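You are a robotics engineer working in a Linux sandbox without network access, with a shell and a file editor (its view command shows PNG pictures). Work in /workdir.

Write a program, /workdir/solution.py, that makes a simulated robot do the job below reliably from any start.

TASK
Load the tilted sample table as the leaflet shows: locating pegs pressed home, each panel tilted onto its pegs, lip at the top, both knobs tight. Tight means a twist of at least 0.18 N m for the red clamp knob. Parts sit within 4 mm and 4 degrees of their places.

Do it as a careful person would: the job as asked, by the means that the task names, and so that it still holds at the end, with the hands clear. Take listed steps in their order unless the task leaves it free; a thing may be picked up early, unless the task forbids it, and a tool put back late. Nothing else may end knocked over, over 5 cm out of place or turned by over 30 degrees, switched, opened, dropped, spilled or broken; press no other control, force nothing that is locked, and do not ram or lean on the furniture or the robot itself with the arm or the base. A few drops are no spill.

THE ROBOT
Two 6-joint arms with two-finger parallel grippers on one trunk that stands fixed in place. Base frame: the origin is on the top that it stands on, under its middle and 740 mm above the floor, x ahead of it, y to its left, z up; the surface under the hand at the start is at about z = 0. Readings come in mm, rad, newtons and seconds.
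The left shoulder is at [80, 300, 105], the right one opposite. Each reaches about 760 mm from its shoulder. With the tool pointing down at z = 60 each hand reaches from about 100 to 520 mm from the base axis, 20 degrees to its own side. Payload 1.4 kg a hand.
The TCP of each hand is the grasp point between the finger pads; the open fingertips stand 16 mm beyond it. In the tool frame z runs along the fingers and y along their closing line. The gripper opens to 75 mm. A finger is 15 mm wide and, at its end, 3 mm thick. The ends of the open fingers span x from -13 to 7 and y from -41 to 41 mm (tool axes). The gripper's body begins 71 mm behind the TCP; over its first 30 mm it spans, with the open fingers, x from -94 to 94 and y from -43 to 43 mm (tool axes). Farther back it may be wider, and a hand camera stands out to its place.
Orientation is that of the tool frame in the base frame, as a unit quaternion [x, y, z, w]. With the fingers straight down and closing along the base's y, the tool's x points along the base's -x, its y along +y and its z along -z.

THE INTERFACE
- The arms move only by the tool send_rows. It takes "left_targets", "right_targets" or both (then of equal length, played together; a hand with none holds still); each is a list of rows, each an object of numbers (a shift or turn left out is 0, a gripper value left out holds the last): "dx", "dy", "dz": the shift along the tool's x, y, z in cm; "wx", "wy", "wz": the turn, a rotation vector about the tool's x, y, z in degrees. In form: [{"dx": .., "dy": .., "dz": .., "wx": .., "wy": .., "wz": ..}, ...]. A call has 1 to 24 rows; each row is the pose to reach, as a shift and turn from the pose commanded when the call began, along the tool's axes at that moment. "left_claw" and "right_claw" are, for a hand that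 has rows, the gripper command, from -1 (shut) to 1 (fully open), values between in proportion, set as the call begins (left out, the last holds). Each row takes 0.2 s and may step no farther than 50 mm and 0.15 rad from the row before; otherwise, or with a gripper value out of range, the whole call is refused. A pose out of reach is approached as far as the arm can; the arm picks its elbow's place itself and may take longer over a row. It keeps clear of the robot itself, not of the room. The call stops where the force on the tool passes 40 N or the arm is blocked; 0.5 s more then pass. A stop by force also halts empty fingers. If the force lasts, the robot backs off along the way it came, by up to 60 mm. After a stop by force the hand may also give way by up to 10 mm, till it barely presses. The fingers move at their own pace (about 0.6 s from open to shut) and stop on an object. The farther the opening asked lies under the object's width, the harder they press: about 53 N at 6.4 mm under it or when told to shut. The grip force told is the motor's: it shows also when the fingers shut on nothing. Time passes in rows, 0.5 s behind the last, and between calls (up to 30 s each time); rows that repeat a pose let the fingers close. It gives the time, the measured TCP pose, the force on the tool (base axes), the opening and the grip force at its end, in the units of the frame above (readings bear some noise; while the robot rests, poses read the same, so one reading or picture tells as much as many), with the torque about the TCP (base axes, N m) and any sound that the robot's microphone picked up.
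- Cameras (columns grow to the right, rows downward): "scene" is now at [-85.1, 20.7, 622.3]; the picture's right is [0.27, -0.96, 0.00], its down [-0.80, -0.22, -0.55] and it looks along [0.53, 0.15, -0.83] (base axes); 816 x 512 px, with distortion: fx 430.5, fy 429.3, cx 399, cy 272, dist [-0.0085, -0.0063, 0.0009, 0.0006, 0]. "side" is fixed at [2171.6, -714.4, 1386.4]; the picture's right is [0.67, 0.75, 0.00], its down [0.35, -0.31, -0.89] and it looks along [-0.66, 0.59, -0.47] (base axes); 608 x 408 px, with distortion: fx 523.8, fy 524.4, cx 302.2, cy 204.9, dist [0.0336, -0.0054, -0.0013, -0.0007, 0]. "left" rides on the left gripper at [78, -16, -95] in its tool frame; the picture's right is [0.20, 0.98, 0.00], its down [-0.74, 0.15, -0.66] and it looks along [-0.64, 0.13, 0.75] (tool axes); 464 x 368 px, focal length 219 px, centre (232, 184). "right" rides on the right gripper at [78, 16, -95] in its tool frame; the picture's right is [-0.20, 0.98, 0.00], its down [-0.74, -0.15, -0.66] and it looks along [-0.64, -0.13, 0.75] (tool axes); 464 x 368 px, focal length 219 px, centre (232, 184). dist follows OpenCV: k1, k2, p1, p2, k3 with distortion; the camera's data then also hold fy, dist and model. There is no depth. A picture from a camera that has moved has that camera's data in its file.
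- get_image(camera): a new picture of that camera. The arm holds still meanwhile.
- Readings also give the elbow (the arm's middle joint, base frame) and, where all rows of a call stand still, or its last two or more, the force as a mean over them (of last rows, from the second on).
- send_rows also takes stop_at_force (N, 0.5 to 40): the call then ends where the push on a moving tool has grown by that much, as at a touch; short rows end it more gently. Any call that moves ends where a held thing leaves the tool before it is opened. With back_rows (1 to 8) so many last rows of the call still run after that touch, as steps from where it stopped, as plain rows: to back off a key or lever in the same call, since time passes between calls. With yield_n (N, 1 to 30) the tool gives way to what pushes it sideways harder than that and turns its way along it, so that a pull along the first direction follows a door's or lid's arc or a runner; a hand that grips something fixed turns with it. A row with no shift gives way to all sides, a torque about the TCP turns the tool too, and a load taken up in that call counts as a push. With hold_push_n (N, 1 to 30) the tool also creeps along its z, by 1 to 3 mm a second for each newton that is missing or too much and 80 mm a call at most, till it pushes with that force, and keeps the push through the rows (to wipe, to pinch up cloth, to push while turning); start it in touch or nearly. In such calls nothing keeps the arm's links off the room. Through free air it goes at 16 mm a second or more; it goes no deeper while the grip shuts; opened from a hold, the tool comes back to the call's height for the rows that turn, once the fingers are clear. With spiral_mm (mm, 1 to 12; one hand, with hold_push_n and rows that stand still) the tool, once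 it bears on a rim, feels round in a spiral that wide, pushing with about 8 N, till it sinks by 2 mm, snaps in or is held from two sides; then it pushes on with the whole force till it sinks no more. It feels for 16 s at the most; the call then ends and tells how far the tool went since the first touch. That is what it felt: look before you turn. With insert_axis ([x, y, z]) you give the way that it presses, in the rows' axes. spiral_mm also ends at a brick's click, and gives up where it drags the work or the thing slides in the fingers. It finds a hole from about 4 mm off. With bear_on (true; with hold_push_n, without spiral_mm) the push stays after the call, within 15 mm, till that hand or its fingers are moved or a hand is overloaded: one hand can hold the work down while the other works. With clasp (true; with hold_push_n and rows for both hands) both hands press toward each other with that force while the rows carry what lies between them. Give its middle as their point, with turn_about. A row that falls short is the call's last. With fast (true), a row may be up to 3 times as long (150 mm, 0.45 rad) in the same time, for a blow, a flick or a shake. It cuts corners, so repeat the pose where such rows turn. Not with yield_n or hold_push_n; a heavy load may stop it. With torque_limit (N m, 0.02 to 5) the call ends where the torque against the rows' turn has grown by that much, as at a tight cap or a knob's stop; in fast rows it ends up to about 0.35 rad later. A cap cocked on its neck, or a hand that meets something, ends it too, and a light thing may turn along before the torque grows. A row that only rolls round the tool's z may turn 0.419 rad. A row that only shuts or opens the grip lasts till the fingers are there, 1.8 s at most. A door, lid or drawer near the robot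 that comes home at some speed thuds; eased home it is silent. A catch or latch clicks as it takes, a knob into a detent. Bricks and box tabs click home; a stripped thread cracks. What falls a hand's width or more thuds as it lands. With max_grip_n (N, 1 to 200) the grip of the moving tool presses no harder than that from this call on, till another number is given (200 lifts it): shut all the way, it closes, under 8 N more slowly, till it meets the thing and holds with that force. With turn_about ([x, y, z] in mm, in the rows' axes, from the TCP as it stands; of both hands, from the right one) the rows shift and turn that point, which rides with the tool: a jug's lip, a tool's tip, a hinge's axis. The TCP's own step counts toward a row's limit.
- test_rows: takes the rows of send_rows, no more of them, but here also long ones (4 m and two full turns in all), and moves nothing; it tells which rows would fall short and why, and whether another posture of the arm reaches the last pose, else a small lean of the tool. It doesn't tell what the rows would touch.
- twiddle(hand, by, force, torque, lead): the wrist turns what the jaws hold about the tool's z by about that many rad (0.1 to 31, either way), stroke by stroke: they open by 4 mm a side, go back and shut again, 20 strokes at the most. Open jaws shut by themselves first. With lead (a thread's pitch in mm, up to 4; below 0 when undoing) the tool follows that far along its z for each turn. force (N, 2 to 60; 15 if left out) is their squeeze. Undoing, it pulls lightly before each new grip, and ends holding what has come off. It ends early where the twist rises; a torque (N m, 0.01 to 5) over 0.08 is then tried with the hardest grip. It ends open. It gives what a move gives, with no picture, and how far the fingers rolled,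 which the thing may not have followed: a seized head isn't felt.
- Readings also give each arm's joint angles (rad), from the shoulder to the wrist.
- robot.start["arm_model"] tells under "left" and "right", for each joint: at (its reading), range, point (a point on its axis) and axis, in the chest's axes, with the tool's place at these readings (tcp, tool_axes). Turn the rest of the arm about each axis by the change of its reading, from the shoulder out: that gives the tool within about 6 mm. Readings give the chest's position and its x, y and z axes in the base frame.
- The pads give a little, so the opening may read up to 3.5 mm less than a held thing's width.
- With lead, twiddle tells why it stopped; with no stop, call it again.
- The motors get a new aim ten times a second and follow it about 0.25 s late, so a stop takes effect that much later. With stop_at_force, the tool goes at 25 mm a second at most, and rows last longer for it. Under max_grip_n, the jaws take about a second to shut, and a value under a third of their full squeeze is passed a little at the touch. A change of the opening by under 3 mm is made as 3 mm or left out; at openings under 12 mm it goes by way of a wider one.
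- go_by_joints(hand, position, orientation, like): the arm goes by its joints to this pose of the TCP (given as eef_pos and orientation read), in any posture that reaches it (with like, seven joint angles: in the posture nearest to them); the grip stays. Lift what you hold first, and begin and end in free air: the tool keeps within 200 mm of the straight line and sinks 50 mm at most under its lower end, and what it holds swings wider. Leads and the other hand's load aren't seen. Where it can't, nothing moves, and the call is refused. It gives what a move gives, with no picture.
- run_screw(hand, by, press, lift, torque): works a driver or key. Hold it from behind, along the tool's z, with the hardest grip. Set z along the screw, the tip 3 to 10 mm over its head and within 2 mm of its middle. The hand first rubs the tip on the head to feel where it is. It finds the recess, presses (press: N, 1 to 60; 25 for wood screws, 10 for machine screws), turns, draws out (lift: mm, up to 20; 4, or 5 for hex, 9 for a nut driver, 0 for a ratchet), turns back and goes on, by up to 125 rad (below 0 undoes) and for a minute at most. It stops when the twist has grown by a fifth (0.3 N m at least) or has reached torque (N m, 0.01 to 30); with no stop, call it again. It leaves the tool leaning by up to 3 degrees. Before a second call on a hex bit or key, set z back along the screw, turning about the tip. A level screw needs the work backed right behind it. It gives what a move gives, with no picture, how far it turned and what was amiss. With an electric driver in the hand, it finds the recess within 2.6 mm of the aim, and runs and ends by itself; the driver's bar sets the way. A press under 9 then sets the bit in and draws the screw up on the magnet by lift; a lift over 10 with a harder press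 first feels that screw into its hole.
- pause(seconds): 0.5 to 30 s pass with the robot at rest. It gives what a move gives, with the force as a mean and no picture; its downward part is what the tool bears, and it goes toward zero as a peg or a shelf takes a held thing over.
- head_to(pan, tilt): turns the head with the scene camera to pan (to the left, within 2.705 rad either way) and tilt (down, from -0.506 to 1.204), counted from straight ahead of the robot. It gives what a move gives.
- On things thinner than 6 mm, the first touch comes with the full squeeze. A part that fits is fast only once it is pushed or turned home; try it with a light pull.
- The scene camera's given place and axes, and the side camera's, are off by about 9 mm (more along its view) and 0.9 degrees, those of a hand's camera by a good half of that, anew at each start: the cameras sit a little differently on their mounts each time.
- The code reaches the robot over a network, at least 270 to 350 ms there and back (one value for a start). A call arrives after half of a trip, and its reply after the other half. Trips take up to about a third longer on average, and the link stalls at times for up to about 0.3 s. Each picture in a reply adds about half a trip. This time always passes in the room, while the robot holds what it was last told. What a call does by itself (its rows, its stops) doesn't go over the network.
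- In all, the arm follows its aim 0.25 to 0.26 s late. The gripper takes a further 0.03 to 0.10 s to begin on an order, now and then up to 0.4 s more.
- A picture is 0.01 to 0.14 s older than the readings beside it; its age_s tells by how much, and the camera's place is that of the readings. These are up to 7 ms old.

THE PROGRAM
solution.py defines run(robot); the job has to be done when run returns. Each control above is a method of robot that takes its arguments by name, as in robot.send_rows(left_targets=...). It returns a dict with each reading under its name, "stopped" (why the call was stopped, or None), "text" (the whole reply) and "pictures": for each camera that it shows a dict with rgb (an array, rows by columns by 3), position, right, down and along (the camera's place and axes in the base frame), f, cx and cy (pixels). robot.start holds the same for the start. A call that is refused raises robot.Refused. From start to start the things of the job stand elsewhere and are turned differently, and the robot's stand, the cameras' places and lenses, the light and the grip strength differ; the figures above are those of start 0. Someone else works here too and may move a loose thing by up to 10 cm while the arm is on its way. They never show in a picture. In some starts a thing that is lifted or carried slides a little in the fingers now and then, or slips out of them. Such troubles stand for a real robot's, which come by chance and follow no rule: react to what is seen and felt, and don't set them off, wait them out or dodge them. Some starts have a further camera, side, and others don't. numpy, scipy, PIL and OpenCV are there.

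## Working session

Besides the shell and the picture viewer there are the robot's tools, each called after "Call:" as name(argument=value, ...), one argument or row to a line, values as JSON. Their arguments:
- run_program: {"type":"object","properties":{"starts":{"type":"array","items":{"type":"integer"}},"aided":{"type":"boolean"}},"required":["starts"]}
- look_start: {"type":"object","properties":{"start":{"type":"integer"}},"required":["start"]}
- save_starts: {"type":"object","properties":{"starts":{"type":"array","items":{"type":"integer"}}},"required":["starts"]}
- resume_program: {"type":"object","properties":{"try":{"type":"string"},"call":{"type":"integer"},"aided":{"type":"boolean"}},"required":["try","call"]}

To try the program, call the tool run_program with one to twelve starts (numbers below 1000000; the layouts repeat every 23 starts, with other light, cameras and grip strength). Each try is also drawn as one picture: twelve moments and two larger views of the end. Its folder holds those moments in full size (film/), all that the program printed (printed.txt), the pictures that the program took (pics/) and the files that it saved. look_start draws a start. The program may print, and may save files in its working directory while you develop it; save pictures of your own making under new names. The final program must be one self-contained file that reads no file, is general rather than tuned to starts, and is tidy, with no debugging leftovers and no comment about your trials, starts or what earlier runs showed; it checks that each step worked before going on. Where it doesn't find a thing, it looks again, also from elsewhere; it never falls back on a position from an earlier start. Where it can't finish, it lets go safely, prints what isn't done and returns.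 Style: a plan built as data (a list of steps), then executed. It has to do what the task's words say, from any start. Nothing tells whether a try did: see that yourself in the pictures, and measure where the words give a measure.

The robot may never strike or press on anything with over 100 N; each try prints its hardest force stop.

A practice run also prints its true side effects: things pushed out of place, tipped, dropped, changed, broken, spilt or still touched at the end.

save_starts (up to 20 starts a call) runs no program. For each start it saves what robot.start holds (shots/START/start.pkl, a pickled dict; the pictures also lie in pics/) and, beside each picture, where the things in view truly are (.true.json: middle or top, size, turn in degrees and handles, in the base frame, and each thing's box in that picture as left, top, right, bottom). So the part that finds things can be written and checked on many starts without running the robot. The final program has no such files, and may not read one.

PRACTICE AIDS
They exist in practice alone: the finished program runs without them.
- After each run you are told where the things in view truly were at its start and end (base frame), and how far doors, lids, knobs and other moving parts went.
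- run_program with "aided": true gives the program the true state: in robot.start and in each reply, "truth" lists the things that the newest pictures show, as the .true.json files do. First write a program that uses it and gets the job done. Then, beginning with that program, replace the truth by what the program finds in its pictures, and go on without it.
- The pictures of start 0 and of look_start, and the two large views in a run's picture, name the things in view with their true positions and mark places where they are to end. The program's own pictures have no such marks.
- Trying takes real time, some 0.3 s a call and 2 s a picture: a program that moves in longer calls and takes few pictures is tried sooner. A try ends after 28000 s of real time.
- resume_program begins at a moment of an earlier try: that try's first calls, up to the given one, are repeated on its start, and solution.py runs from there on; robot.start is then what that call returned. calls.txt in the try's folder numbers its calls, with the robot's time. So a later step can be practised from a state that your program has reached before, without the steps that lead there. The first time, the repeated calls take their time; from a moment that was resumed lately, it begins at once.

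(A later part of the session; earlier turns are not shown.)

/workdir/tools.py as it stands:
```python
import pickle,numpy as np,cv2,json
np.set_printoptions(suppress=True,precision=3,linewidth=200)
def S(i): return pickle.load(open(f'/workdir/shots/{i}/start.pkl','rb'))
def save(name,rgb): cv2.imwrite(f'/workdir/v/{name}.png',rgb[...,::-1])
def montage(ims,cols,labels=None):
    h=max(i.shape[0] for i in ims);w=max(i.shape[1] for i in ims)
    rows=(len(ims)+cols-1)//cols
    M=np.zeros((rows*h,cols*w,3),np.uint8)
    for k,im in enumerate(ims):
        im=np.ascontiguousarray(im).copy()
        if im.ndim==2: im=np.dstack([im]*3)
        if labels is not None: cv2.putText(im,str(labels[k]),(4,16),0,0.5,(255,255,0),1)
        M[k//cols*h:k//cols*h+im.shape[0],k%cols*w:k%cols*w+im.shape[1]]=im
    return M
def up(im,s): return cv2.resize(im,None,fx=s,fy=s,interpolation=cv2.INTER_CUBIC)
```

Call:
run_program(
  starts=[9],
  aided=true,
)

```text
start 9: the program ran to its end; ended at 26 s after 23 calls; force stops 0; side effects: none; picture: runs/004_start9/film.png
truly, at the start (base frame, mm): silver sample panel middle [242.0, 275.0, 41.0], turned -82.0 degrees; gold sample panel middle [457.0, 330.0, 41.0], turned -73.0 degrees; black sample panel middle [497.0, -208.0, 41.0], turned -91.0 degrees; white locating peg middle [234.0, -99.0, 10.0], turned 110.0 degrees; white locating peg middle [386.0, -215.0, 10.0], turned -118.0 degrees; white locating peg middle [137.0, -150.0, 10.0], turned -109.0 degrees; white locating peg middle [342.0, -270.0, 25.0], turned -90.0 degrees; white locating peg middle [288.0, -322.0, 25.0], turned -90.0 degrees; white locating peg middle [475.0, -346.0, 10.0], turned 83.0 degrees; red clamp knob middle [544.0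, -307.0, 13.0], turned -88.0 degrees; red clamp knob middle [574.0, -433.0, 13.0], turned 37.0 degrees; panel rest middle [242.0, 275.0, 15.0], turned -82.0 degrees; peg block middle [315.0, -270.0, 10.0], turned -90.0 degrees; panel rest middle [497.0, -208.0, 15.0], turned -91.0 degrees; panel rest middle [457.0, 330.0, 15.0], turned -73.0 degrees; leaflet middle [713.0, 484.0, 133.0], turned -94.0 degrees
truly, at the end (base frame, mm): silver sample panel middle [242.0, 275.0, 41.0], turned -82.0 degrees; gold sample panel middle [457.0, 330.0, 41.0], turned -73.0 degrees; black sample panel middle [497.0, -208.0, 41.0], turned -91.0 degrees; white locating peg middle [234.0, -99.0, 10.0], turned 110.0 degrees; white locating peg middle [386.0, -215.0, 10.0], turned -118.0 degrees; white locating peg middle [137.0, -150.0, 10.0], turned -109.0 degrees; white locating peg middle [342.0, -270.0, 25.0], turned -90.0 degrees; white locating peg middle [288.0, -322.0, 25.0], turned -90.0 degrees; white locating peg middle [475.0, -346.0, 10.0], turned 83.0 degrees; red clamp knob middle [544.0, -307.0, 13.0], turned -88.0 degrees; red clamp knob middle [574.0, -433.0, 13.0], turned 37.0 degrees; panel rest middle [242.0, 275.0, 15.0], turned -82.0 degrees; panel rest middle [457.0, 330.0, 15.0], turned -73.0 degrees; peg block middle [315.0, -270.0, 10.0], turned -90.0 degrees; panel rest middle [497.0, -208.0, 15.0], turned -91.0 degrees; leaflet middle [713.0, 484.0, 133.0], turned -94.0 degrees
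ft_elbow', 'left hand out of reach, approached as far as the arm can', 'right_eef_pos', 'right_orientation', 'right_ft_force', 'right_moment', 'right_gripper_width', 'right_finger_force', 'right_joint angles', 'right_elbow', "left joints allow a turn about the tool's z of", 'chest position', 'chest axes', 'head pan, tilt', 'truth', 'pictures'])
 left t 2.9 cmd [330. 330. 260.] err [ -0.4  -1.4 -38.3] [0.19 0.45 0.17] F [2.6, -2.6, 3.5] M [-0.04, 0.1, 0.1] w 75.0 0.1 q [-0.124, -0.246, 0.0, 1.686, 1.187, 1.515, -0.106] None []
taken
dict_keys(['stopped', 'text', 'taken', 'truth', 'pictures'])
 left t 5.3 cmd [520. 450. 260.] err [ -0.5  -3.3 -34.4] [ 0.62 -0.45 -0.51] F [-9.4, -3.9, -7.3] M [0.08, -0.09, -0.01] w 75.0 0.1 q [-0.333, 0.408, 0.0, 1.04, 0.991, 1.468, -0.134] None []
 left t 7.3 cmd [560. 560. 260.] err [-13.  -37.7 -24.1] [ 1.15 -2.26  0.48] F [-5.1, -3.6, -1.5] M [0.04, -0.09, 0.07] w 75.0 0.0 q [-0.466, 0.813, 0.0, 0.323, 1.283, 1.389, -0.22] None []
 left t 9.5 cmd [560. 380. 260.] err [-12.7 -36.3 -40.6] [ 0.01  0.01 -0.36] F [9.7, 0.8, 6.6] M [0.01, 0.1, -0.08] w 75.0 0.0 q [-0.106, 0.442, 0.0, 1.011, 0.993, 1.499, -0.086] None []
 left t 12.3 cmd [300. 250. 260.] err [-13.8 -39.6 -39.1] [-0.15 -0.73  0.21] F [4.8, -0.3, 4.3] M [-0.07, 0.02, -0.12] w 75.0 0.1 q [0.403, -0.19, 0.0, 1.604, 1.393, 1.707, 0.384] None []
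 left t 14.2 cmd [300. 150. 200.] err [-14.7 -38.8 -36.5] [-0.48 -0.5   0.11] F [-1.4, 2.4, -1.0] M [0.04, 0.08, -0.06] w 75.0 0.1 q [0.721, -0.059, 0.0, 1.724, 1.148, 1.723, 0.435] None []
 left t 17.1 cmd [300. 450. 260.] err [-15.3 -40.  -41.5] [ 0.38 -0.29  0.06] F [-0.1, 0.8, -1.2] M [0.05, 0.0, 0.0] w 75.0 0.0 q [-0.459, -0.176, 0.0, 1.604, 1.36, 1.536, -0.106] None []
 right t 18.1 cmd [ 396.8 -295.6  219.7] err [ -1.7   0.2 -75.2] [-0.   -0.11 -0.  ] F [-7.1, -0.8, -3.5] M [-0.01, -0.09, 0.03] w 75.0 0.2 q [0.009, 0.463, 0.0, 1.18, 1.529, 1.566, 0.01] None []
 right t 20.1 cmd [ 280. -100.  220.] err [ -1.3  -3.1 -75.6] [-0.1   0.56  0.04] F [-0.7, -1.9, -1.7] M [-0.02, 0.06, 0.09] w 75.0 0.1 q [0.682, 0.255, 0.0, 1.461, 1.435, 1.566, 0.332] None []
 right t 22.1 cmd [300.   0. 170.] err [  0.3  -2.4 -70.8] [ 0.34 -0.04  0.06] F [0.5, -2.7, 0.6] M [-0.1, 0.1, 0.11] w 75.0 0.0 q [0.922, 0.323, 0.0, 1.539, 1.058, 1.841, 0.892] None []
 right t 24.3 cmd [300.  50. 140.] err [  1.8  -0.3 -68.5] [ 0.53 -0.13  0.23] F [1.3, -1.3, 3.6] M [-0.04, 0.08, 0.12] w 75.0 0.0 q [1.164, 0.335, 0.0, 1.756, 0.639, 2.304, 1.004] None []
```

```bash
cd /workdir; ls runs/004_start9 runs/004_start9/*/ | head -80; cut -c1-900 runs/004_start9/printed.txt | head -40; cat runs/004_start9/calls.txt | cut -c1-200 | head -8; python3 -c "
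from tools import *
L=pickle.load(open('runs/004_start9/log.pkl','rb'))
ims=[list(r['pictures'].values())[0]['rgb'] for t,r in L]
save('m',montage(ims[:9],3,range(9)))
"
```

```text
runs/004_start9:
calls.txt
film
film.png
log.pkl
pics
printed.txt
solution.py

runs/004_start9/film/:
00_0s.png
01_5s.png
02_5s.png
03_12s.png
04_12s.png
05_18s.png
06_18s.png
07_24s.png
08_24s.png
09_25s.png
10_25s.png
11_26s.png

runs/004_start9/pics/:
000_left.json
000_left.png
000_right.json
000_right.png
000_scene.json
000_scene.png
000_side.json
000_side.png
003_left.json
003_left.png
006_left.json
006_left.png
008_left.json
008_left.png
010_left.json
010_left.png
013_left.json
013_left.png
015_left.json
015_left.png
020_right.json
020_right.png
022_right.json
022_right.png
025_right.json
025_right.png
026_scene.json
026_scene.png
027_side.json
027_side.png
[{'name': 'silver sample panel', 'centre': [242.0, 275.0, 41.0], 'size': [110.0, 150.0, 22.0], 'yaw': -82.0, 'tilt': 0, 'foot_top_z': [30.0, 52.0]}, {'name': 'gold sample panel', 'centre': [457.0, 330.0, 41.0], 'size': [110.0, 150.0, 22.0], 'yaw': -73.0, 'tilt': 0, 'foot_top_z': [30.0, 52.0]}, {'name': 'black sample panel', 'centre': [497.0, -208.0, 41.0], 'size': [110.0, 150.0, 22.0], 'yaw': -91.0, 'tilt': 0, 'foot_top_z': [30.0, 52.0]}, {'name': 'white locating peg', 'centre': [234.0, -99.0, 10.0], 'size': [20.0, 20.0, 38.0], 'yaw': 110.0, 'tilt': 90, 'foot_top_z': [0.0, 20.0]}, {'name': 'white locating peg', 'centre': [386.0, -215.0, 10.0], 'size': [20.0, 20.0, 38.0], 'yaw': -118.0, 'tilt': 90, 'foot_top_z': [0.0, 20.0]}, {'name': 'white locating peg', 'centre': [137.0, -150.0, 10.0], 'size': [20.0, 20.0, 38.0], 'yaw': -109.0, 'tilt': 90, 'foot_top_z': [0.0, 20.0]}, {'name': 'white lo
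['Refused', 'start']
 left t 1.1 cmd [306.4 295.8 215.1] err [  0.8  -0.8 -38.7] [-0.   -0.46 -0.11] F [-2.1, 0.2, -1.9] M [-0.06, -0.07, -0.01] w 75.0 0.0 q [0.014, 0.087, 0.0, 1.529, 1.524, 1.566, 0.012] None []
time: 1.1
left_eef_pos: [307.2, 295.0, 176.4]
left_orientation: [0.001, 1.0, -0.003, 0.001]
left_ft_force: [-2.1, 0.2, -1.9]
left_moment: [-0.06, -0.07, -0.01]
left_gripper_width: 75.0
left_finger_force: 0.0
left_joint angles: [0.014, 0.087, 0.0, 1.529, 1.524, 1.566, 0.012]
left_elbow: [102.9, 299.0, 368.0]
left hand out of reach, approached as far as the arm can: row 2 (row 2: joint 4 at its end (1 is at the shoulder); short by 4.0 mm and 0.0 rad)
right_eef_pos: [396.8, -295.4, 119.7]
right_orientation: [0.001, 1.0, 0.003, -0.017]
right_ft_force: [-0.2, 0.5, -0.2]
right_moment: [0.03, -0.01, 0.03]
right_gripper_width: 75.0
right_finger_force: 0.0
right_joint angles: [0.009, 0.461, 0.0, 1.285, 1.431, 1.566, 0.01]
right_elbow: [196.9, -298.9, 342.1]
left joints allow a turn about the tool's z of: [2.094, -2.094]
chest position: [-0.0, 0.1, 104.9]
chest axes: [[1.0, 0.0, 0.0], [0.0, 1.0, 0.0], [0.0, 0.0, 1.0]]
head pan, tilt: [-0.126, 0.976]
dict_keys(['stopped', 'text', 'time', 'left_eef_pos', 'left_orientation', 'left_ft_force', 'left_moment', 'left_gripper_width', 'left_finger_force', 'left_joint angles', 'left_elbow', 'left hand out of reach, approached as far as the arm can', 'right_eef_pos', 'right_orientation', 'right_ft_force', 'right_moment', 'right_gripper_width', 'right_finger_force', 'right_joint angles', 'right_elbow', "left joints allow a turn about the tool's z of", 'chest position', 'chest axes', 'head pan, tilt', 'truth', 'pictures'])
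 left t 2.9 cmd [330. 330. 260.] err [ -0.4  -1.4 -38.3] [0.19 0.45 0.17] F [2.6, -2.6, 3.5] M [-0.04, 0.1, 0.1] w 75.0 0.1 q [-0.124, -0.246, 0.0, 1.686, 1.187, 1.515, -0.106] None []
taken
dict_keys(['stopped', 'text', 'taken', 'truth', 'pictures'])
 left t 5.3 cmd [520. 450. 260.] err [ -0.5  -3.3 -34.4] [ 0.62 -0.45 -0.51] F [-9.4, -3.9, -7.3] M [0.08, -0.09, -0.01] w 75.0 0.1 q [-0.333, 0.408, 0.0, 1.04, 0.991, 1.468, -0.134] None []
 left t 7.3 cmd [560. 560. 260.] err [-13.  -37.7 -24.1] [ 1.15 -2.26  0.48] F [-5.1, -3.6, -1.5] M [0.04, -0.09, 0.07] w 75.0 0.0 q [-0.466, 0.813, 0.0, 0.323, 1.283, 1.389, -0.22] None []
 left t 9.5 cmd [560. 380. 260.] err [-12.7 -36.3 -40.6] [ 0.01  0.01 -0.36] F [9.7, 0.8, 6.6] M [0.01, 0.1, -0.08] w 75.0 0.0 q [-0.106, 0.442, 0.0, 1.011, 0.993, 1.499, -0.086] None []
 left t 12.3 cmd [300. 250. 260.] err [-13.8 -39.6 -39.1] [-0.15 -0.73  0.21] F [4.8, -0.3, 4.3] M [-0.07, 0.02, -0.12] w 75.0 0.1 q [0.403, -0.19, 0.0, 1.604, 1.393, 1.707, 0.384] None []
 left t 14.2 cmd [300. 150. 200.] err [-14.7 -38.8 -36.5] [-0.48 -0.5   0.11] F [-1.4, 2.4, -1.0] M [0.04, 0.08, -0.06] w 75.0 0.1 q [0.721, -0.059, 0.0, 1.724, 1.148, 1.723, 0.435] None []
 left t 17.1 cmd [300. 450. 260.] err [-15.3 -40.  -41.5] [ 0.38 -0.29  0.06] F [-0.1, 0.8, -1.2] M [0.05, 0.0, 0.0] w 75.0 0.0 q [-0.459, -0.176, 0.0, 1.604, 1.36, 1.536, -0.106] None []
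 right t 18.1 cmd [ 396.8 -295.6  219.7] err [ -1.7   0.2 -75.2] [-0.   -0.11 -0.  ] F [-7.1, -0.8, -3.5] M [-0.01, -0.09, 0.03] w 75.0 0.2 q [0.009, 0.463, 0.0, 1.18, 1.529, 1.566, 0.01] None []
 right t 20.1 cmd [ 280. -100.  220.] err [ -1.3  -3.1 -75.6] [-0.1   0.56  0.04] F [-0.7, -1.9, -1.7] M [-0.02, 0.06, 0.09] w 75.0 0.1 q [0.682, 0.255, 0.0, 1.461, 1.435, 1.566, 0.332] None []
 right t 22.1 cmd [300.   0. 170.] err [  0.3  -2.4 -70.8] [ 0.34 -0.04  0.06] F [0.5, -2.7, 0.6] M [-0.1, 0.1, 0.11] w 75.0 0.0 q [0.922, 0.323, 0.0, 1.539, 1.058, 1.841, 0.892] None []
 right t 24.3 cmd [300.  50. 140.] err [  1.8  -0.3 -68.5] [ 0.53 -0.13  0.23] F [1.3, -1.3, 3.6] M [-0.04, 0.08, 0.12] w 75.0 0.0 q [1.164, 0.335, 0.0, 1.756, 0.639, 2.304, 1.004] None []
1 1.1 s send_rows
2 2.9 s send_rows
3 3.2 s get_image
4 5.3 s send_rows
5 5.6 s get_image
6 7.3 s send_rows
7 7.6 s get_image
8 9.5 s send_rows
```

View /workdir/v/m.png

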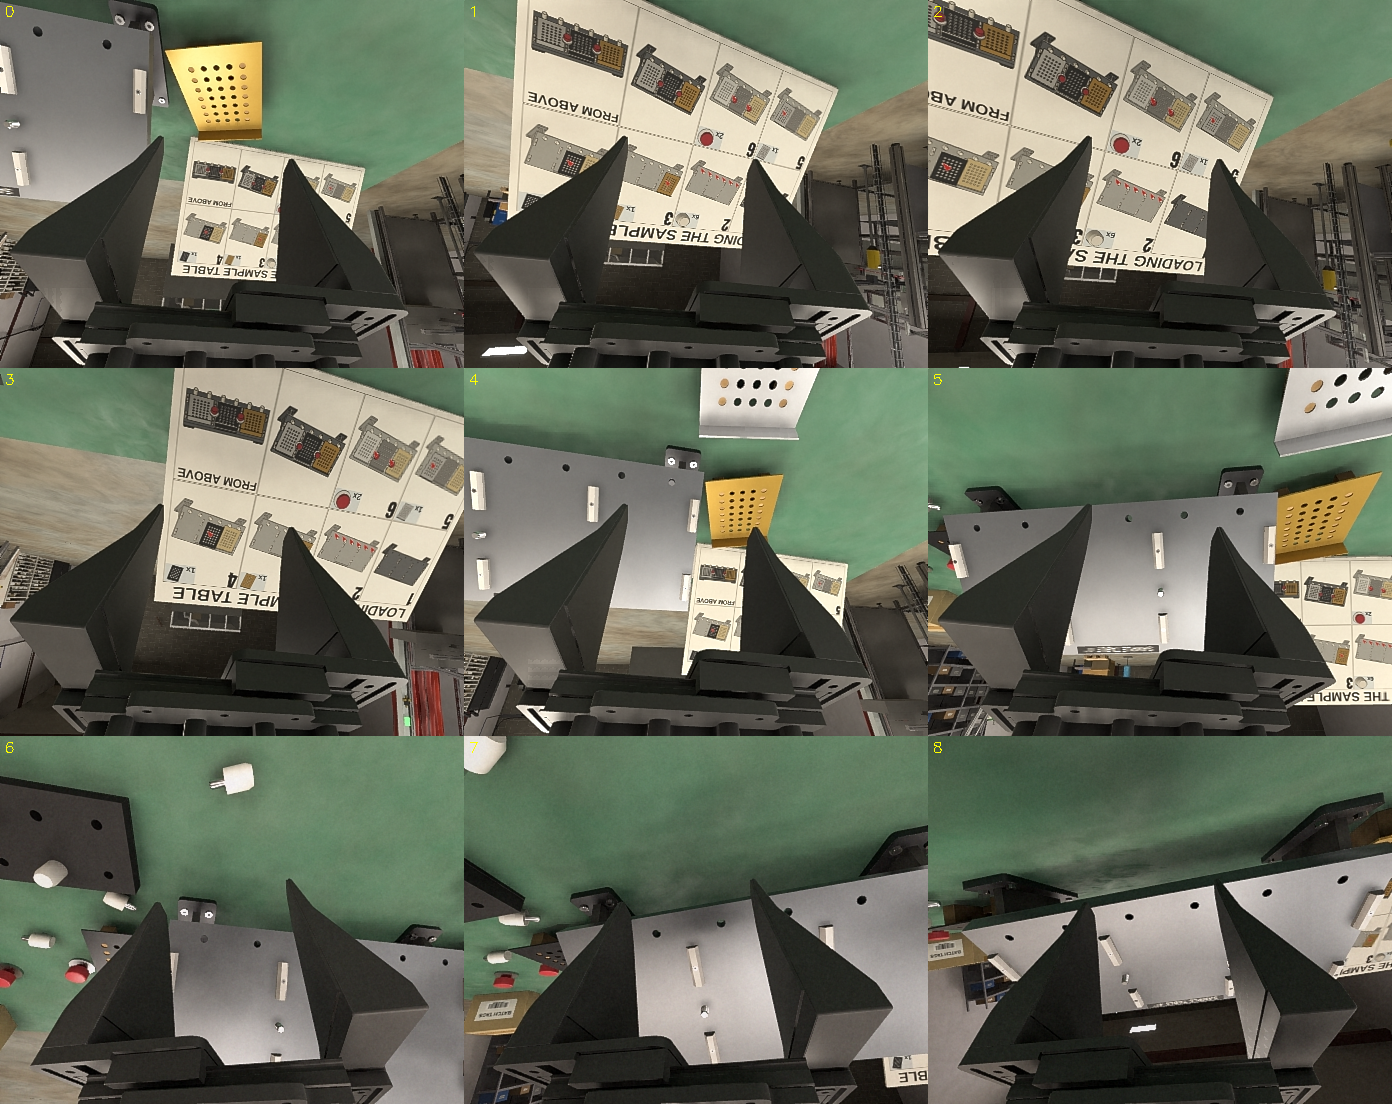

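```bash
cd /workdir; python3 -c "
from tools import *
L=pickle.load(open('runs/004_start9/log.pkl','rb'))
ims=[list(r['pictures'].values())[0]['rgb'] for t,r in L]
a=up(ims[2][::-1,::-1][90:,100:],3.2);b=up(ims[3][::-1,::-1][100:,:330],3.2)
save('m',montage([a[:,:1170],b],1))
"
```

```text
(no output)
```

View /workdir/v/m.png

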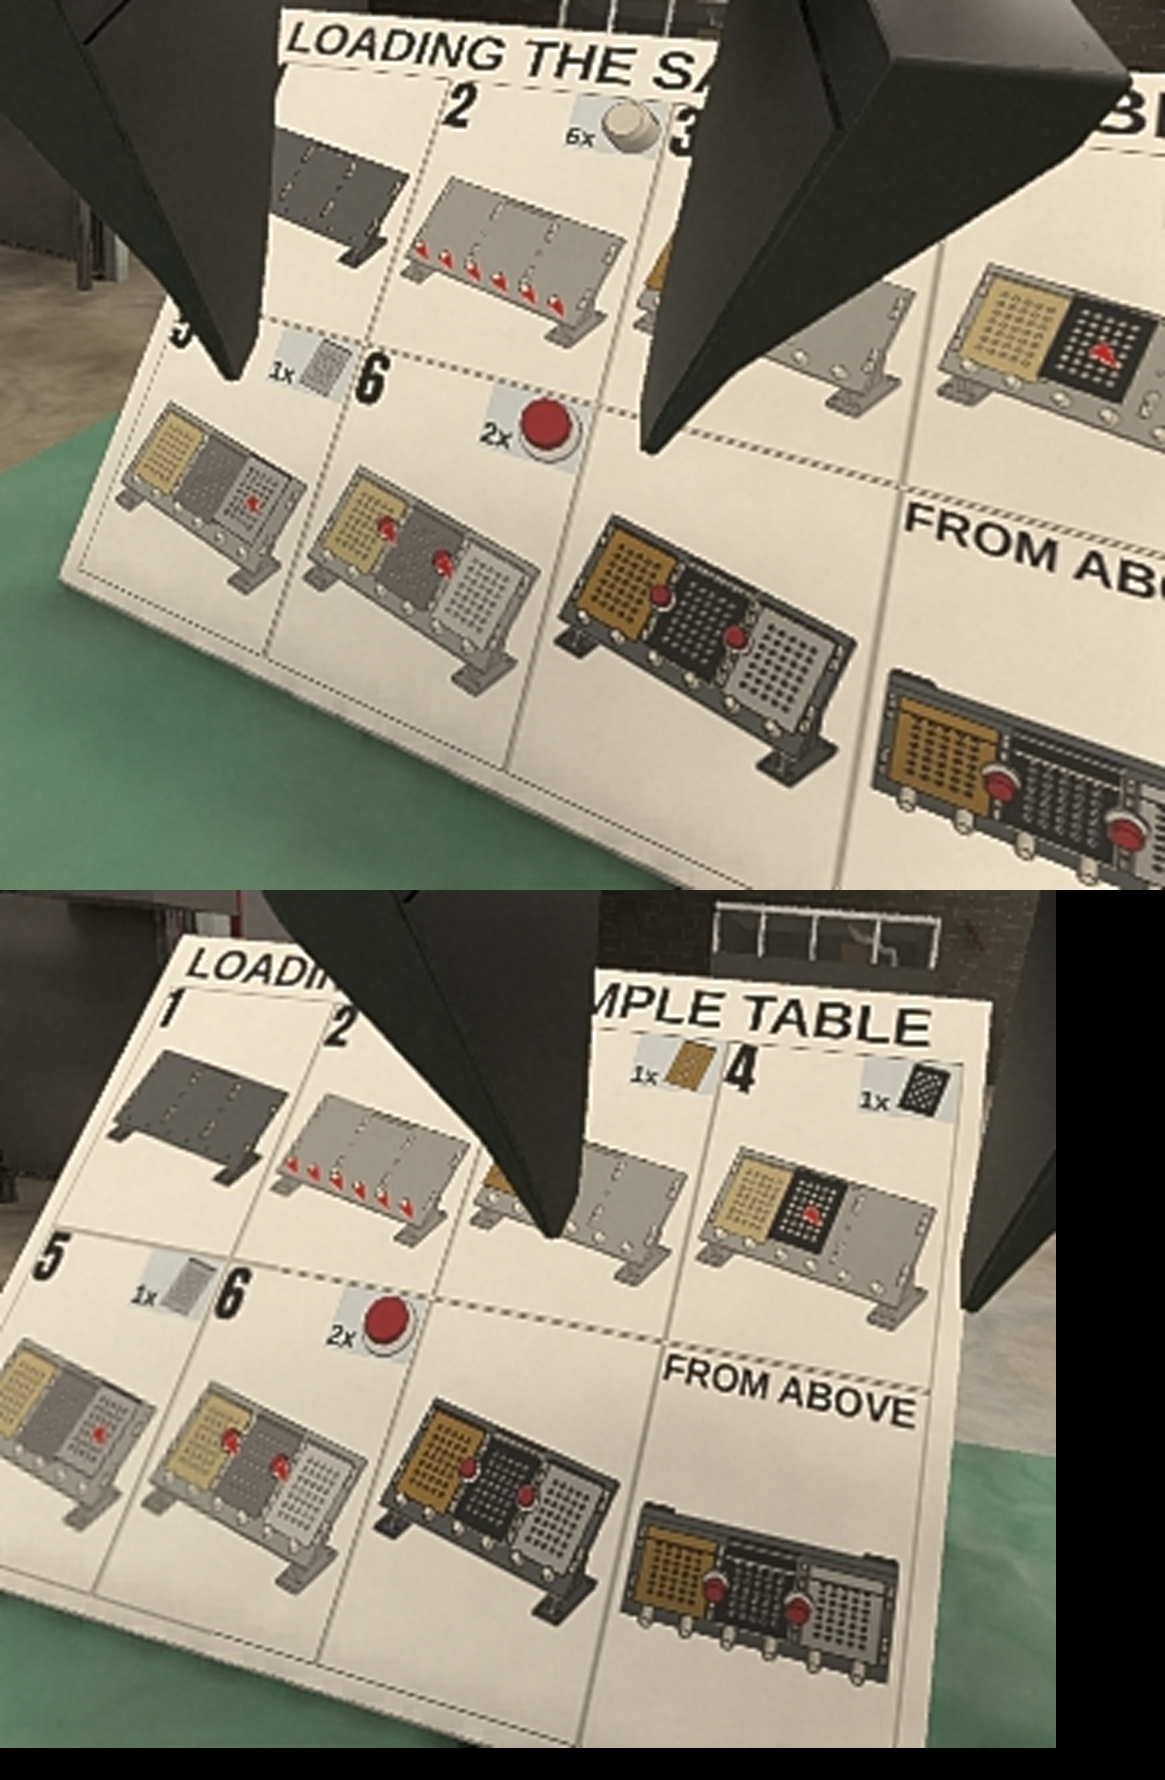

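```bash
cd /workdir; python3 -c "
from tools import *
from scipy.spatial.transform import Rotation as Rot
np.set_printoptions(precision=4)
for i in (0,1,8,22):
  s=S(i)
  for h in ('left','right'):
    m=s['arm_model'][h]
    # bring to zero config
    P=np.array(m['point']);A=np.array(m['axis']);q=np.array(m['at']);T=np.array(m['tcp']);X=np.array(m['tool_axes'])
    for j in (6,5,4,3,1,0):
        R=Rot.from_rotvec(-q[j]*A[j]/np.linalg.norm(A[j])).as_matrix()
        T=P[j]+R@(T-P[j]);X=X@R.T
        for k in range(j+1,7): P[k]=P[j]+R@(P[k]-P[j]);A[k]=R@A[k]
    if i in (0,22): print(i,h,'\n',np.c_[P,A][[0,1,3,4,5,6]].round(3),T,X.round(4).tolist())
    else: print(i,h,T)
"

```

```text
0 left 
 [[ 60.    300.    -40.9     0.      0.     -1.   ]
 [ 80.001 299.978   0.      0.      1.      0.   ]
 [ 80.043 299.961 264.081   0.      1.      0.   ]
 [ 20.12  299.936 509.086   0.      1.     -0.   ]
 [-19.356 299.986 583.022  -1.      0.     -0.   ]
 [ 20.135 264.609 583.056   0.      1.      0.   ]] [ 64.1357 133.6526 583.0078] [[1.0, -0.0001, 0.0], [-0.0, -0.0001, 1.0], [-0.0, -1.0, -0.0]]
0 right 
 [[  60.    -300.     -40.9      0.       0.       1.   ]
 [  80.001 -299.971    0.       0.       1.       0.   ]
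 [  80.013 -299.966  263.994    0.       1.      -0.   ]
 [  19.934 -300.003  508.958    0.       1.      -0.   ]
 [ -19.582 -300.015  582.969    1.      -0.      -0.   ]
 [  19.95  -264.664  582.981    0.       1.       0.   ]] [  63.9623 -133.7014  582.9882] [[1.0, -0.0001, -0.0], [-0.0001, 0.0001, -1.0], [0.0001, 1.0, 0.0]]
1 left [ 64.0069 133.6009 583.0366]
1 right [  63.9431 -133.7226  583.0287]
8 left [ 63.9934 133.6726 583.1191]
8 right [  63.9222 -133.7515  583.0574]
22 left 
 [[ 60.    300.    -40.9     0.      0.     -1.   ]
 [ 80.001 299.982   0.      0.      1.      0.   ]
 [ 80.035 300.004 264.023   0.      1.     -0.   ]
 [ 20.068 299.999 508.949   0.      1.      0.   ]
 [-19.48  300.051 582.951  -1.      0.     -0.   ]
 [ 19.974 264.844 582.922   0.      1.     -0.   ]] [ 63.9995 133.7636 582.9427] [[1.0, -0.0, 0.0001], [-0.0001, 0.0001, 1.0], [-0.0, -1.0, 0.0001]]
22 right 
 [[  60.    -300.     -40.9      0.       0.       1.   ]
 [  80.041 -299.982    0.       0.       1.       0.   ]
 [  80.029 -300.007  264.023    0.       1.       0.   ]
 [  19.984 -299.967  509.035    0.       1.       0.   ]
 [ -19.459 -300.017  583.054    1.      -0.      -0.   ]
 [  20.066 -264.731  583.054    0.       1.       0.   ]] [  64.0463 -133.6799  583.0623] [[1.0, -0.0001, -0.0001], [-0.0001, -0.0, -1.0], [0.0, 1.0, 0.0]]
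```

```bash
cd /workdir; python3 -c "
from tools import *
ids=[0,2,3,4,5,7,8,11,12]
ims=[S(i)['pictures']['right']['rgb'] for i in ids]
for im in ims:
    cv2.drawMarker(im,(163,167),(255,0,255),0,8);cv2.drawMarker(im,(291,144),(255,0,255),0,8)
save('m',montage(ims,3,ids))
"

```

```text
(no output)
```

View /workdir/v/m.png

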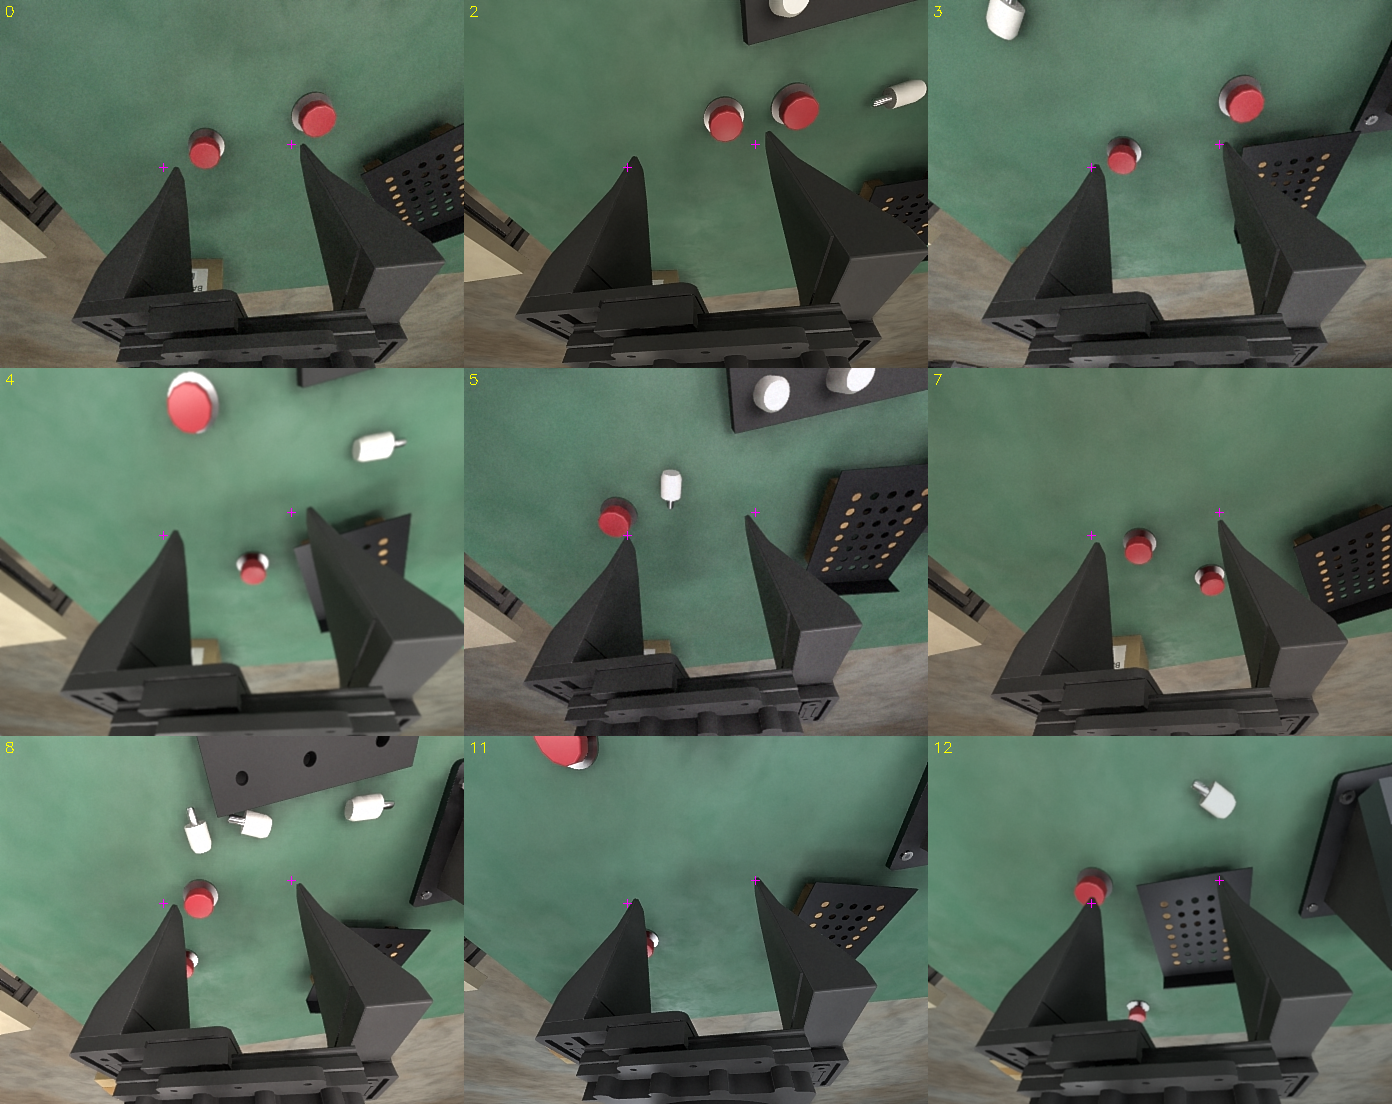

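```bash
cd /workdir; cat > lib0.py <<'E'
import numpy as np, cv2, pickle
from scipy.spatial.transform import Rotation as Rot
np.set_printoptions(suppress=True,precision=2,linewidth=200)
def Rx(a): c,s=np.cos(a),np.sin(a); return np.array([[1,0,0],[0,c,-s],[0,s,c]])
def Ry(a): c,s=np.cos(a),np.sin(a); return np.array([[c,0,s],[0,1,0],[-s,0,c]])
def Rz(a): c,s=np.cos(a),np.sin(a); return np.array([[c,-s,0],[s,c,0],[0,0,1]])
D=np.radians
def ori(yaw=0,pitch=0,roll=0): return Rz(D(yaw))@Ry(D(180-pitch))@Rz(D(roll))
SG={'left':-1,'right':1}
BASE={'left':np.array([60.,300,0]),'right':np.array([60.,-300,0])}
LO=np.array([-2.583,-1.535,0.035,-1.535,0.035,-2.059]);HI=np.array([3.019,2.059,3.054,1.535,3.106,2.059])
TIP=np.array([44,0,166.3])
def fk(h,q):
    s=SG[h];A=Rz(s*q[0])
    w=np.array([20,0,105.])+Ry(q[1])@[0,0,264]+Ry(q[1]+q[2])@[-60,0,245]+Ry(q[1]+q[2]+q[3])@[0,0,74]
    R=A@Ry(q[1]+q[2]+q[3])@Rx(s*(q[4]-np.pi/2))@Rz(s*q[5])
    return BASE[h]+A@w+R@TIP,R
def ik(h,p,R,margin=0.03):
    s=SG[h];W=np.array(p,float)-R@TIP-BASE[h];a=np.arctan2(W[1],W[0]);M=Rz(-a)@R
    P=np.arctan2(M[0,2],M[2,2])%(2*np.pi);a5=-np.arcsin(M[1,2]);a6=np.arctan2(M[1,0],M[1,1])
    r=np.hypot(*W[:2])-20-74*np.sin(P);z=W[2]-105-74*np.cos(P);L=np.hypot(60,245);o=np.arctan2(60,245)
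    c=(r*r+z*z-264**2-L*L)/(2*264*L)
    if abs(c)>1: return None
    e=np.arccos(c);q2=np.arctan2(r,z)-np.arctan2(L*np.sin(e),264+L*np.cos(e));q3=e+o
    q=np.array([s*a,q2,q3,P-q2-q3,np.pi/2+s*a5,s*a6])
    return q if np.all(q>LO+margin) and np.all(q<HI-margin) else None
CAMP={'left':np.array([78.,-16,-95]),'right':np.array([78.,16,-95])}
LOG=[]
class Arm:
    def __init__(s,robot,h):
        s.robot=robot;s.h=h;s.last=robot.start
    def meas(s):
        r=s.last
        return np.array(r[s.h+'_eef_pos'],float),Rot.from_quat(r[s.h+'_orientation']).as_matrix()
    def q(s): return np.delete(s.last[s.h+'_joint angles'],2)
    def play(s,path,claw=None,say=True,**kw):
        p0,R0=s.meas()
        while path:
            part,path=path[:24],path[24:]
            rows=[dict(zip(('dx','dy','dz','wx','wy','wz'),map(float,np.r_[R0.T@(p-p0)/10,np.degrees(Rot.from_matrix(R0.T@R).as_rotvec())]))) for p,R in part]
            a={s.h+'_targets':rows}
            if claw is not None: a[s.h+'_claw']=claw
            s.last=r=s.robot.send_rows(**a,**kw)
            p0,R0=part[-1]
            if r['stopped']: break
        s.goal=(p0,R0)
        if say: s.say()
        return r
    def line(s,p,R=None,step=40,astep=0.13,hold=0,**kw):
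        p0,R0=s.meas();p=np.array(p,float)
        if R is None: R=R0
        w=Rot.from_matrix(R0.T@R).as_rotvec()
        n=max(1,int(np.ceil(max(np.linalg.norm(p-p0)/step,np.linalg.norm(w)/astep))))
        return s.play([(p0+(p-p0)*k/n,R0@Rot.from_rotvec(w*k/n).as_matrix()) for k in list(range(1,n+1))+[n]*hold],**kw)
    def go(s,p,R,hold=0,**kw):
        q1=ik(s.h,p,R)
        if q1 is None: print('NO IK',s.h,p,R[:,2]); return None
        q0=s.q();n=1
        while True:
            P=[fk(s.h,q0+(q1-q0)*k/n) for k in range(n+1)]
            if all(np.linalg.norm(a[0]-b[0])<42 and Rot.from_matrix(a[1].T@b[1]).magnitude()<0.135 for a,b in zip(P,P[1:])): break
            n+=1
        return s.play(P[1:]+[P[-1]]*hold,**kw)
    def say(s,tag=''):
        r=s.last;mp,mR=s.meas();p,R=s.goal
        print(tag,s.h[0],r['time'],'goal',p.round(0),'err',(mp-p).round(1),np.degrees(Rot.from_matrix(mR@R.T).as_rotvec()).round(1),'F',r[s.h+'_ft_force'],'w',r[s.h+'_gripper_width'],r['stopped'],[v for k,v in r.items() if 'reach' in k])
    def look(s,cam=None,tag=''):
        r=s.robot.get_image(camera=cam or s.h)
        r['state']={k:v for k,v in s.last.items() if k not in('pictures',)}
        LOG.append((tag,r))
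        return r
def dump(): pickle.dump(LOG,open('log.pkl','wb'))
E
python3 - <<'E'
from lib0 import *
from tools import S
for i in (0,1,22):
  s=S(i)
  for h in SG:
    q=np.delete(s[h+'_joint angles'],2);p,R=fk(h,q)
    print(p-s[h+'_eef_pos'],np.degrees(Rot.from_matrix(R.T@Rot.from_quat(s[h+'_orientation']).as_matrix()).as_rotvec()),ik(h,p,R)-q)
    c=s['pictures'][h];R=Rot.from_quat(s[h+'_orientation']).as_matrix()
    print(R.T@(c['position']-s[h+'_eef_pos']),(R.T@np.c_[c['right'],c['down'],c['along']]).round(4).tolist())
E
```

```text
[ 0.396  0.167 -0.149] [ 0.077  0.031 -0.055] [-0. -0.  0. -0.  0. -0.]
[ 76.8   -16.268 -94.838] [[0.2017, -0.7381, -0.6438], [0.9794, 0.1517, 0.1329], [-0.0004, -0.6574, 0.7535]]
[-0.036  0.064  0.011] [-0.094  0.029  0.049] [ 0. -0.  0. -0.  0.  0.]
[ 77.918  17.063 -95.173] [[-0.202, -0.7376, -0.6443], [0.9793, -0.1515, -0.1338], [0.0011, -0.658, 0.753]]
[ 0.359 -0.44   0.192] [ 0.006  0.085 -0.112] [ 0.  0.  0. -0.  0.  0.]
[ 76.797 -16.234 -94.919] [[0.2034, -0.7385, -0.6428], [0.9791, 0.1538, 0.1333], [0.0004, -0.6564, 0.7544]]
[-0.193 -0.355  0.007] [ 0.027 -0.027 -0.007] [ 0. -0.  0. -0.  0.  0.]
[ 77.781  16.88  -95.263] [[-0.2021, -0.7382, -0.6436], [0.9794, -0.1526, -0.1325], [-0.0005, -0.6571, 0.7538]]
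[ 0.236  0.059 -0.105] [-0.038 -0.028 -0.054] [-0.  0.  0. -0.  0. -0.]
[ 77.578 -15.111 -95.158] [[0.2025, -0.7381, -0.6436], [0.9792, 0.1531, 0.1326], [0.0007, -0.6571, 0.7539]]
[-0.254  0.363 -0.161] [ 0.08   0.005 -0.059] [ 0.  0. -0.  0.  0.  0.]
[ 78.843  16.438 -95.535] [[-0.2035, -0.7374, -0.6441], [0.9791, -0.1537, -0.1333], [-0.0007, -0.6578, 0.7532]]
```

```bash
cd /workdir; cat lib0.py > solution.py; cat >> solution.py <<'E'
N=np.array([-np.sin(D(47)),0,np.cos(D(47))]);U=np.array([np.cos(D(47)),0,np.sin(D(47))])
def views(h,ys,n,rng,x0=380):
    out=[]
    while len(out)<n:
        T=np.array([x0,rng.uniform(*ys),65])+U*rng.uniform(20,110)
        R=ori(rng.uniform(-45,45),rng.uniform(0,55),rng.uniform(-100,100) if rng.random()<.5 else rng.uniform(-30,30))
        d=R@[-np.sin(D(22)),0,np.cos(D(22))]
        c=T-d*rng.uniform(170,330);p=c-R@CAMP[h]
        pts=np.array([p+R@v for v in ([0,40,16],[0,-40,16],[-94,43,-71],[-94,-43,-71],[94,0,-95])])
        if ((pts-[x0,0,65])@N).min()<55 or pts[:,2].min()<100 or d@N>-0.7: continue
        q=ik(h,p,R,0.08)
        if q is None or c[0]<120: continue
        out.append((q,p,R))
    out.sort(key=lambda v:v[0][5])
    return out
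def run(robot):
    L=Arm(robot,'left');R=Arm(robot,'right');rng=np.random.default_rng(1)
    L.go([300,300,200],ori(0,20));R.go([300,-300,200],ori(0,20))
    for q,p,O in views('left',(-60,200),18,rng):
        L.go(p,O,hold=1);L.look(tag='table')
    L.go([300,300,250],ori(0,20))
    for q,p,O in views('right',(-100,120),14,rng):
        R.go(p,O,hold=1);R.look(tag='table')
    R.go([300,-300,250],ori(0,20))
    L.go([230,150,330],ori(-70,60,0))
    for roll,claw in ((0,1),(90,1),(-90,1),(90,-1),(45,-1)):
        R.go([270,-60,150],ori(90-35,10,roll),claw=claw,hold=3);L.last=R.last;L.look(tag='grip');R.look(tag='own')
    L.look('scene')
    dump()
E
```

```text
(no output)
```

Call:
run_program(
  starts=[12],
  aided=true,
)

```text
start 12: the program ran to its end; ended at 122 s after 87 calls; force stops 0; side effects: none; picture: runs/005_start12/film.png
truly, at the start (base frame, mm): silver sample panel middle [255.0, 355.0, 41.0], turned -128.0 degrees; gold sample panel middle [471.0, 330.0, 41.0], turned -99.0 degrees; black sample panel middle [504.0, -269.0, 41.0], turned -90.0 degrees; white locating peg middle [305.0, -61.0, 10.0], turned 173.0 degrees; white locating peg middle [254.0, -101.0, 10.0], turned 62.0 degrees; white locating peg middle [195.0, -205.0, 25.0], turned -79.0 degrees; white locating peg middle [369.0, -246.0, 10.0], turned 48.0 degrees; white locating peg middle [204.0, -256.0, 25.0], turned -79.0 degrees; white locating peg middle [257.0, -246.0, 25.0], turned -79.0 degrees; red clamp knob middle [435.0, -377.0, 13.0], turned -170.0 degrees; red clamp knob middle [703.0, -395.0, 13.0], turned -41.0 degrees; panel rest middle [471.0, 330.0, 15.0], turned -99.0 degrees; panel rest middle [504.0, -269.0, 15.0], turned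 -90.0 degrees; panel rest middle [255.0, 355.0, 15.0], turned -128.0 degrees; peg block middle [221.0, -200.0, 10.0], turned -79.0 degrees; leaflet middle [723.0, 422.0, 133.0], turned -89.0 degrees
truly, at the end (base frame, mm): silver sample panel middle [255.0, 355.0, 41.0], turned -128.0 degrees; gold sample panel middle [471.0, 330.0, 41.0], turned -99.0 degrees; black sample panel middle [504.0, -269.0, 41.0], turned -90.0 degrees; white locating peg middle [305.0, -61.0, 10.0], turned 173.0 degrees; white locating peg middle [254.0, -101.0, 10.0], turned 62.0 degrees; white locating peg middle [195.0, -205.0, 25.0], turned -79.0 degrees; white locating peg middle [369.0, -246.0, 10.0], turned 48.0 degrees; white locating peg middle [204.0, -256.0, 25.0], turned -79.0 degrees; white locating peg middle [257.0, -246.0, 25.0], turned -79.0 degrees; red clamp knob middle [435.0, -377.0, 13.0], turned -170.0 degrees; red clamp knob middle [703.0, -395.0, 13.0], turned -41.0 degrees; peg block middle [221.0, -200.0, 10.0], turned -79.0 degrees; panel rest middle [504.0, -269.0, 15.0], turned -90.0 degrees; panel rest middle [255.0, 355.0, 15.0], turned -128.0 degrees; panel rest middle [471.0, 330.0, 15.0], turned -99.0 degrees
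-0.   0.1] F [1.4, -1.4, 2.2] w 75.2 None []
 l 46.5 goal [395.  79. 207.] err [-1.2  2.5  1.5] [-0.4 -0.9 -0.1] F [-1.0, 0.3, -0.7] w 75.2 None []
 l 48.8 goal [275. 107. 258.] err [ 4.4 -3.9  1.2] [-0.8  0.6  0.1] F [2.7, -0.8, 2.6] w 75.2 None []
 l 51.9 goal [300. 300. 250.] err [-5.2  0.6  1. ] [ 0.4 -0.1  0.4] F [-3.3, -1.6, -5.4] w 75.2 None []
 r 55.3 goal [317.  25. 214.] err [-4.9 -4.3 -5.5] [-0.2  0.3 -0. ] F [-2.0, -3.7, -2.1] w 75.2 None []
 r 57.6 goal [348. -66. 199.] err [1.1 2.1 2.5] [ 0.2 -0.4  0.7] F [-2.2, -5.9, -3.2] w 75.2 None []
 r 61.0 goal [ 342. -108.  268.] err [ 2.7  0.5 -0.6] [-1.1  0.1 -0.1] F [3.2, 2.6, 4.2] w 75.2 None []
 r 63.3 goal [341.  27. 194.] err [-3.  -0.9  2.2] [ 0.2  0.2 -0. ] F [-2.3, -4.1, -2.2] w 75.2 None []
 r 65.2 goal [367.   7. 241.] err [ 2.6  2.5 -7.8] [-0.6 -0.1 -0.3] F [2.0, 2.8, -0.1] w 75.2 None []
 r 67.5 goal [328. -99. 199.] err [2.3 0.9 6.4] [ 0.5 -0.6  0.2] F [2.4, 2.8, 3.2] w 75.2 None []
 r 70.0 goal [403.  35. 229.] err [-0.5 -3.6  2.6] [ 1.  -0.1  0.1] F [-4.5, -4.7, -4.7] w 75.2 None []
 r 72.4 goal [265.  -1. 204.] err [-0.1  5.2 -5.3] [-0.8  0.8 -0.1] F [1.7, 4.8, 3.1] w 75.2 None []
 r 74.5 goal [309. -25. 197.] err [-1.5 -0.1  5.4] [ 0.8 -0.7  0.3] F [0.9, -1.0, 0.2] w 75.2 None []
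 r 76.5 goal [324.  -8. 161.] err [ 1.6 -1.6  4.2] [-0.5 -0.5 -0.4] F [1.0, 3.9, 3.8] w 75.2 None []
 r 78.8 goal [388. -69. 204.] err [-1.8 -2.9 -4.9] [-0.1 -0.1 -0.1] F [-4.3, -1.8, -4.8] w 75.2 None []
 r 81.2 goal [297. -72. 173.] err [ 2.2  4.4 -1.1] [-0.1  1.5  0.1] F [1.8, 3.9, 2.5] w 75.2 None []
 r 83.5 goal [347. -68. 214.] err [-3.4 -4.1  2.6] [ 0.1 -1.2  0.1] F [-5.3, -4.8, -6.8] w 75.2 None []
 r 85.7 goal [347.  64. 144.] err [-1.  -0.3  7.9] [0.7 0.5 0.2] F [-1.0, -2.0, 1.5] w 75.2 None []
 r 89.4 goal [ 300. -300.  250.] err [ 2.8  3.8 -4.8] [-0.9 -0.6 -0.9] F [0.6, 2.7, 0.3] w 75.2 None []
 l 92.4 goal [230. 150. 330.] err [2.  2.7 0.2] [0.3 0.8 0.7] F [1.8, -0.5, 5.5] w 75.2 None []
 r 95.5 goal [270. -60. 150.] err [-7.7 -2.1  4.7] [ 0.   0.5 -0.3] F [-1.6, -2.7, -0.9] w 75.2 None []
 r 100.2 goal [270. -60. 150.] err [ 2.2  1.6 -4.5] [-0.5  0.6  1.1] F [3.7, 2.8, 2.4] w 75.2 None []
 r 108.2 goal [270. -60. 150.] err [-0.1  0.5  0. ] [ 0.8 -0.1 -0.8] F [2.8, 2.2, 2.0] w 75.2 None []
 r 116.3 goal [270. -60. 150.] err [-1.2 -1.6  0.7] [-0.3 -0.9  1. ] F [-2.8, -1.9, -3.8] w 0.0 None []
 r 119.9 goal [270. -60. 150.] err [-0.1 -0.4  0.5] [ 0.3  0.3 -1. ] F [-3.1, -2.3, -2.7] w 0.0 None []
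```

```bash
cd /workdir; python3 -c "
from tools import *
L=pickle.load(open('runs/005_start12/log.pkl','rb'))
ims=[list(r['pictures'].values())[0]['rgb'] for t,r in L]
print([t for t,r in L])
ids=list(range(0,32,3))+[31]
save('m',montage([ims[i] for i in ids],4,ids))
ids=[32,34,36,38,40,39]
save('m2',montage([ims[i] for i in ids],3,ids))
"; ls -la --time-style=full-iso runs/005_start12 | head
```

```text
['table', 'table', 'table', 'table', 'table', 'table', 'table', 'table', 'table', 'table', 'table', 'table', 'table', 'table', 'table', 'table', 'table', 'table', 'table', 'table', 'table', 'table', 'table', 'table', 'table', 'table', 'table', 'table', 'table', 'table', 'table', 'table', 'grip', 'own', 'grip', 'own', 'grip', 'own', 'grip', 'own', 'grip', 'own', '']
total 24084
drwxr-xr-x 4 agent agent     4096 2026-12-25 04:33:06.482027711 +0000 .
drwxr-xr-x 5 agent agent     4096 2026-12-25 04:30:56.358022223 +0000 ..
-rw-r--r-- 1 agent agent     1740 1970-01-01 00:00:00.000000000 +0000 calls.txt
drwxr-xr-x 2 agent agent     4096 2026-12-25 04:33:06.470027711 +0000 film
-rw-r--r-- 1 agent agent  1581789 1970-01-01 00:00:00.000000000 +0000 film.png
-rw-r--r-- 1 agent agent 23039472 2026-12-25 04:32:59.042027397 +0000 log.pkl
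drwxr-xr-x 2 agent agent     4096 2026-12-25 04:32:59.003725333 +0000 pics
-rw-r--r-- 1 agent agent     4279 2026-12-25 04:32:55.914027265 +0000 printed.txt
-rw-r--r-- 1 agent agent     5189 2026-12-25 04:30:56.361851912 +0000 solution.py
```

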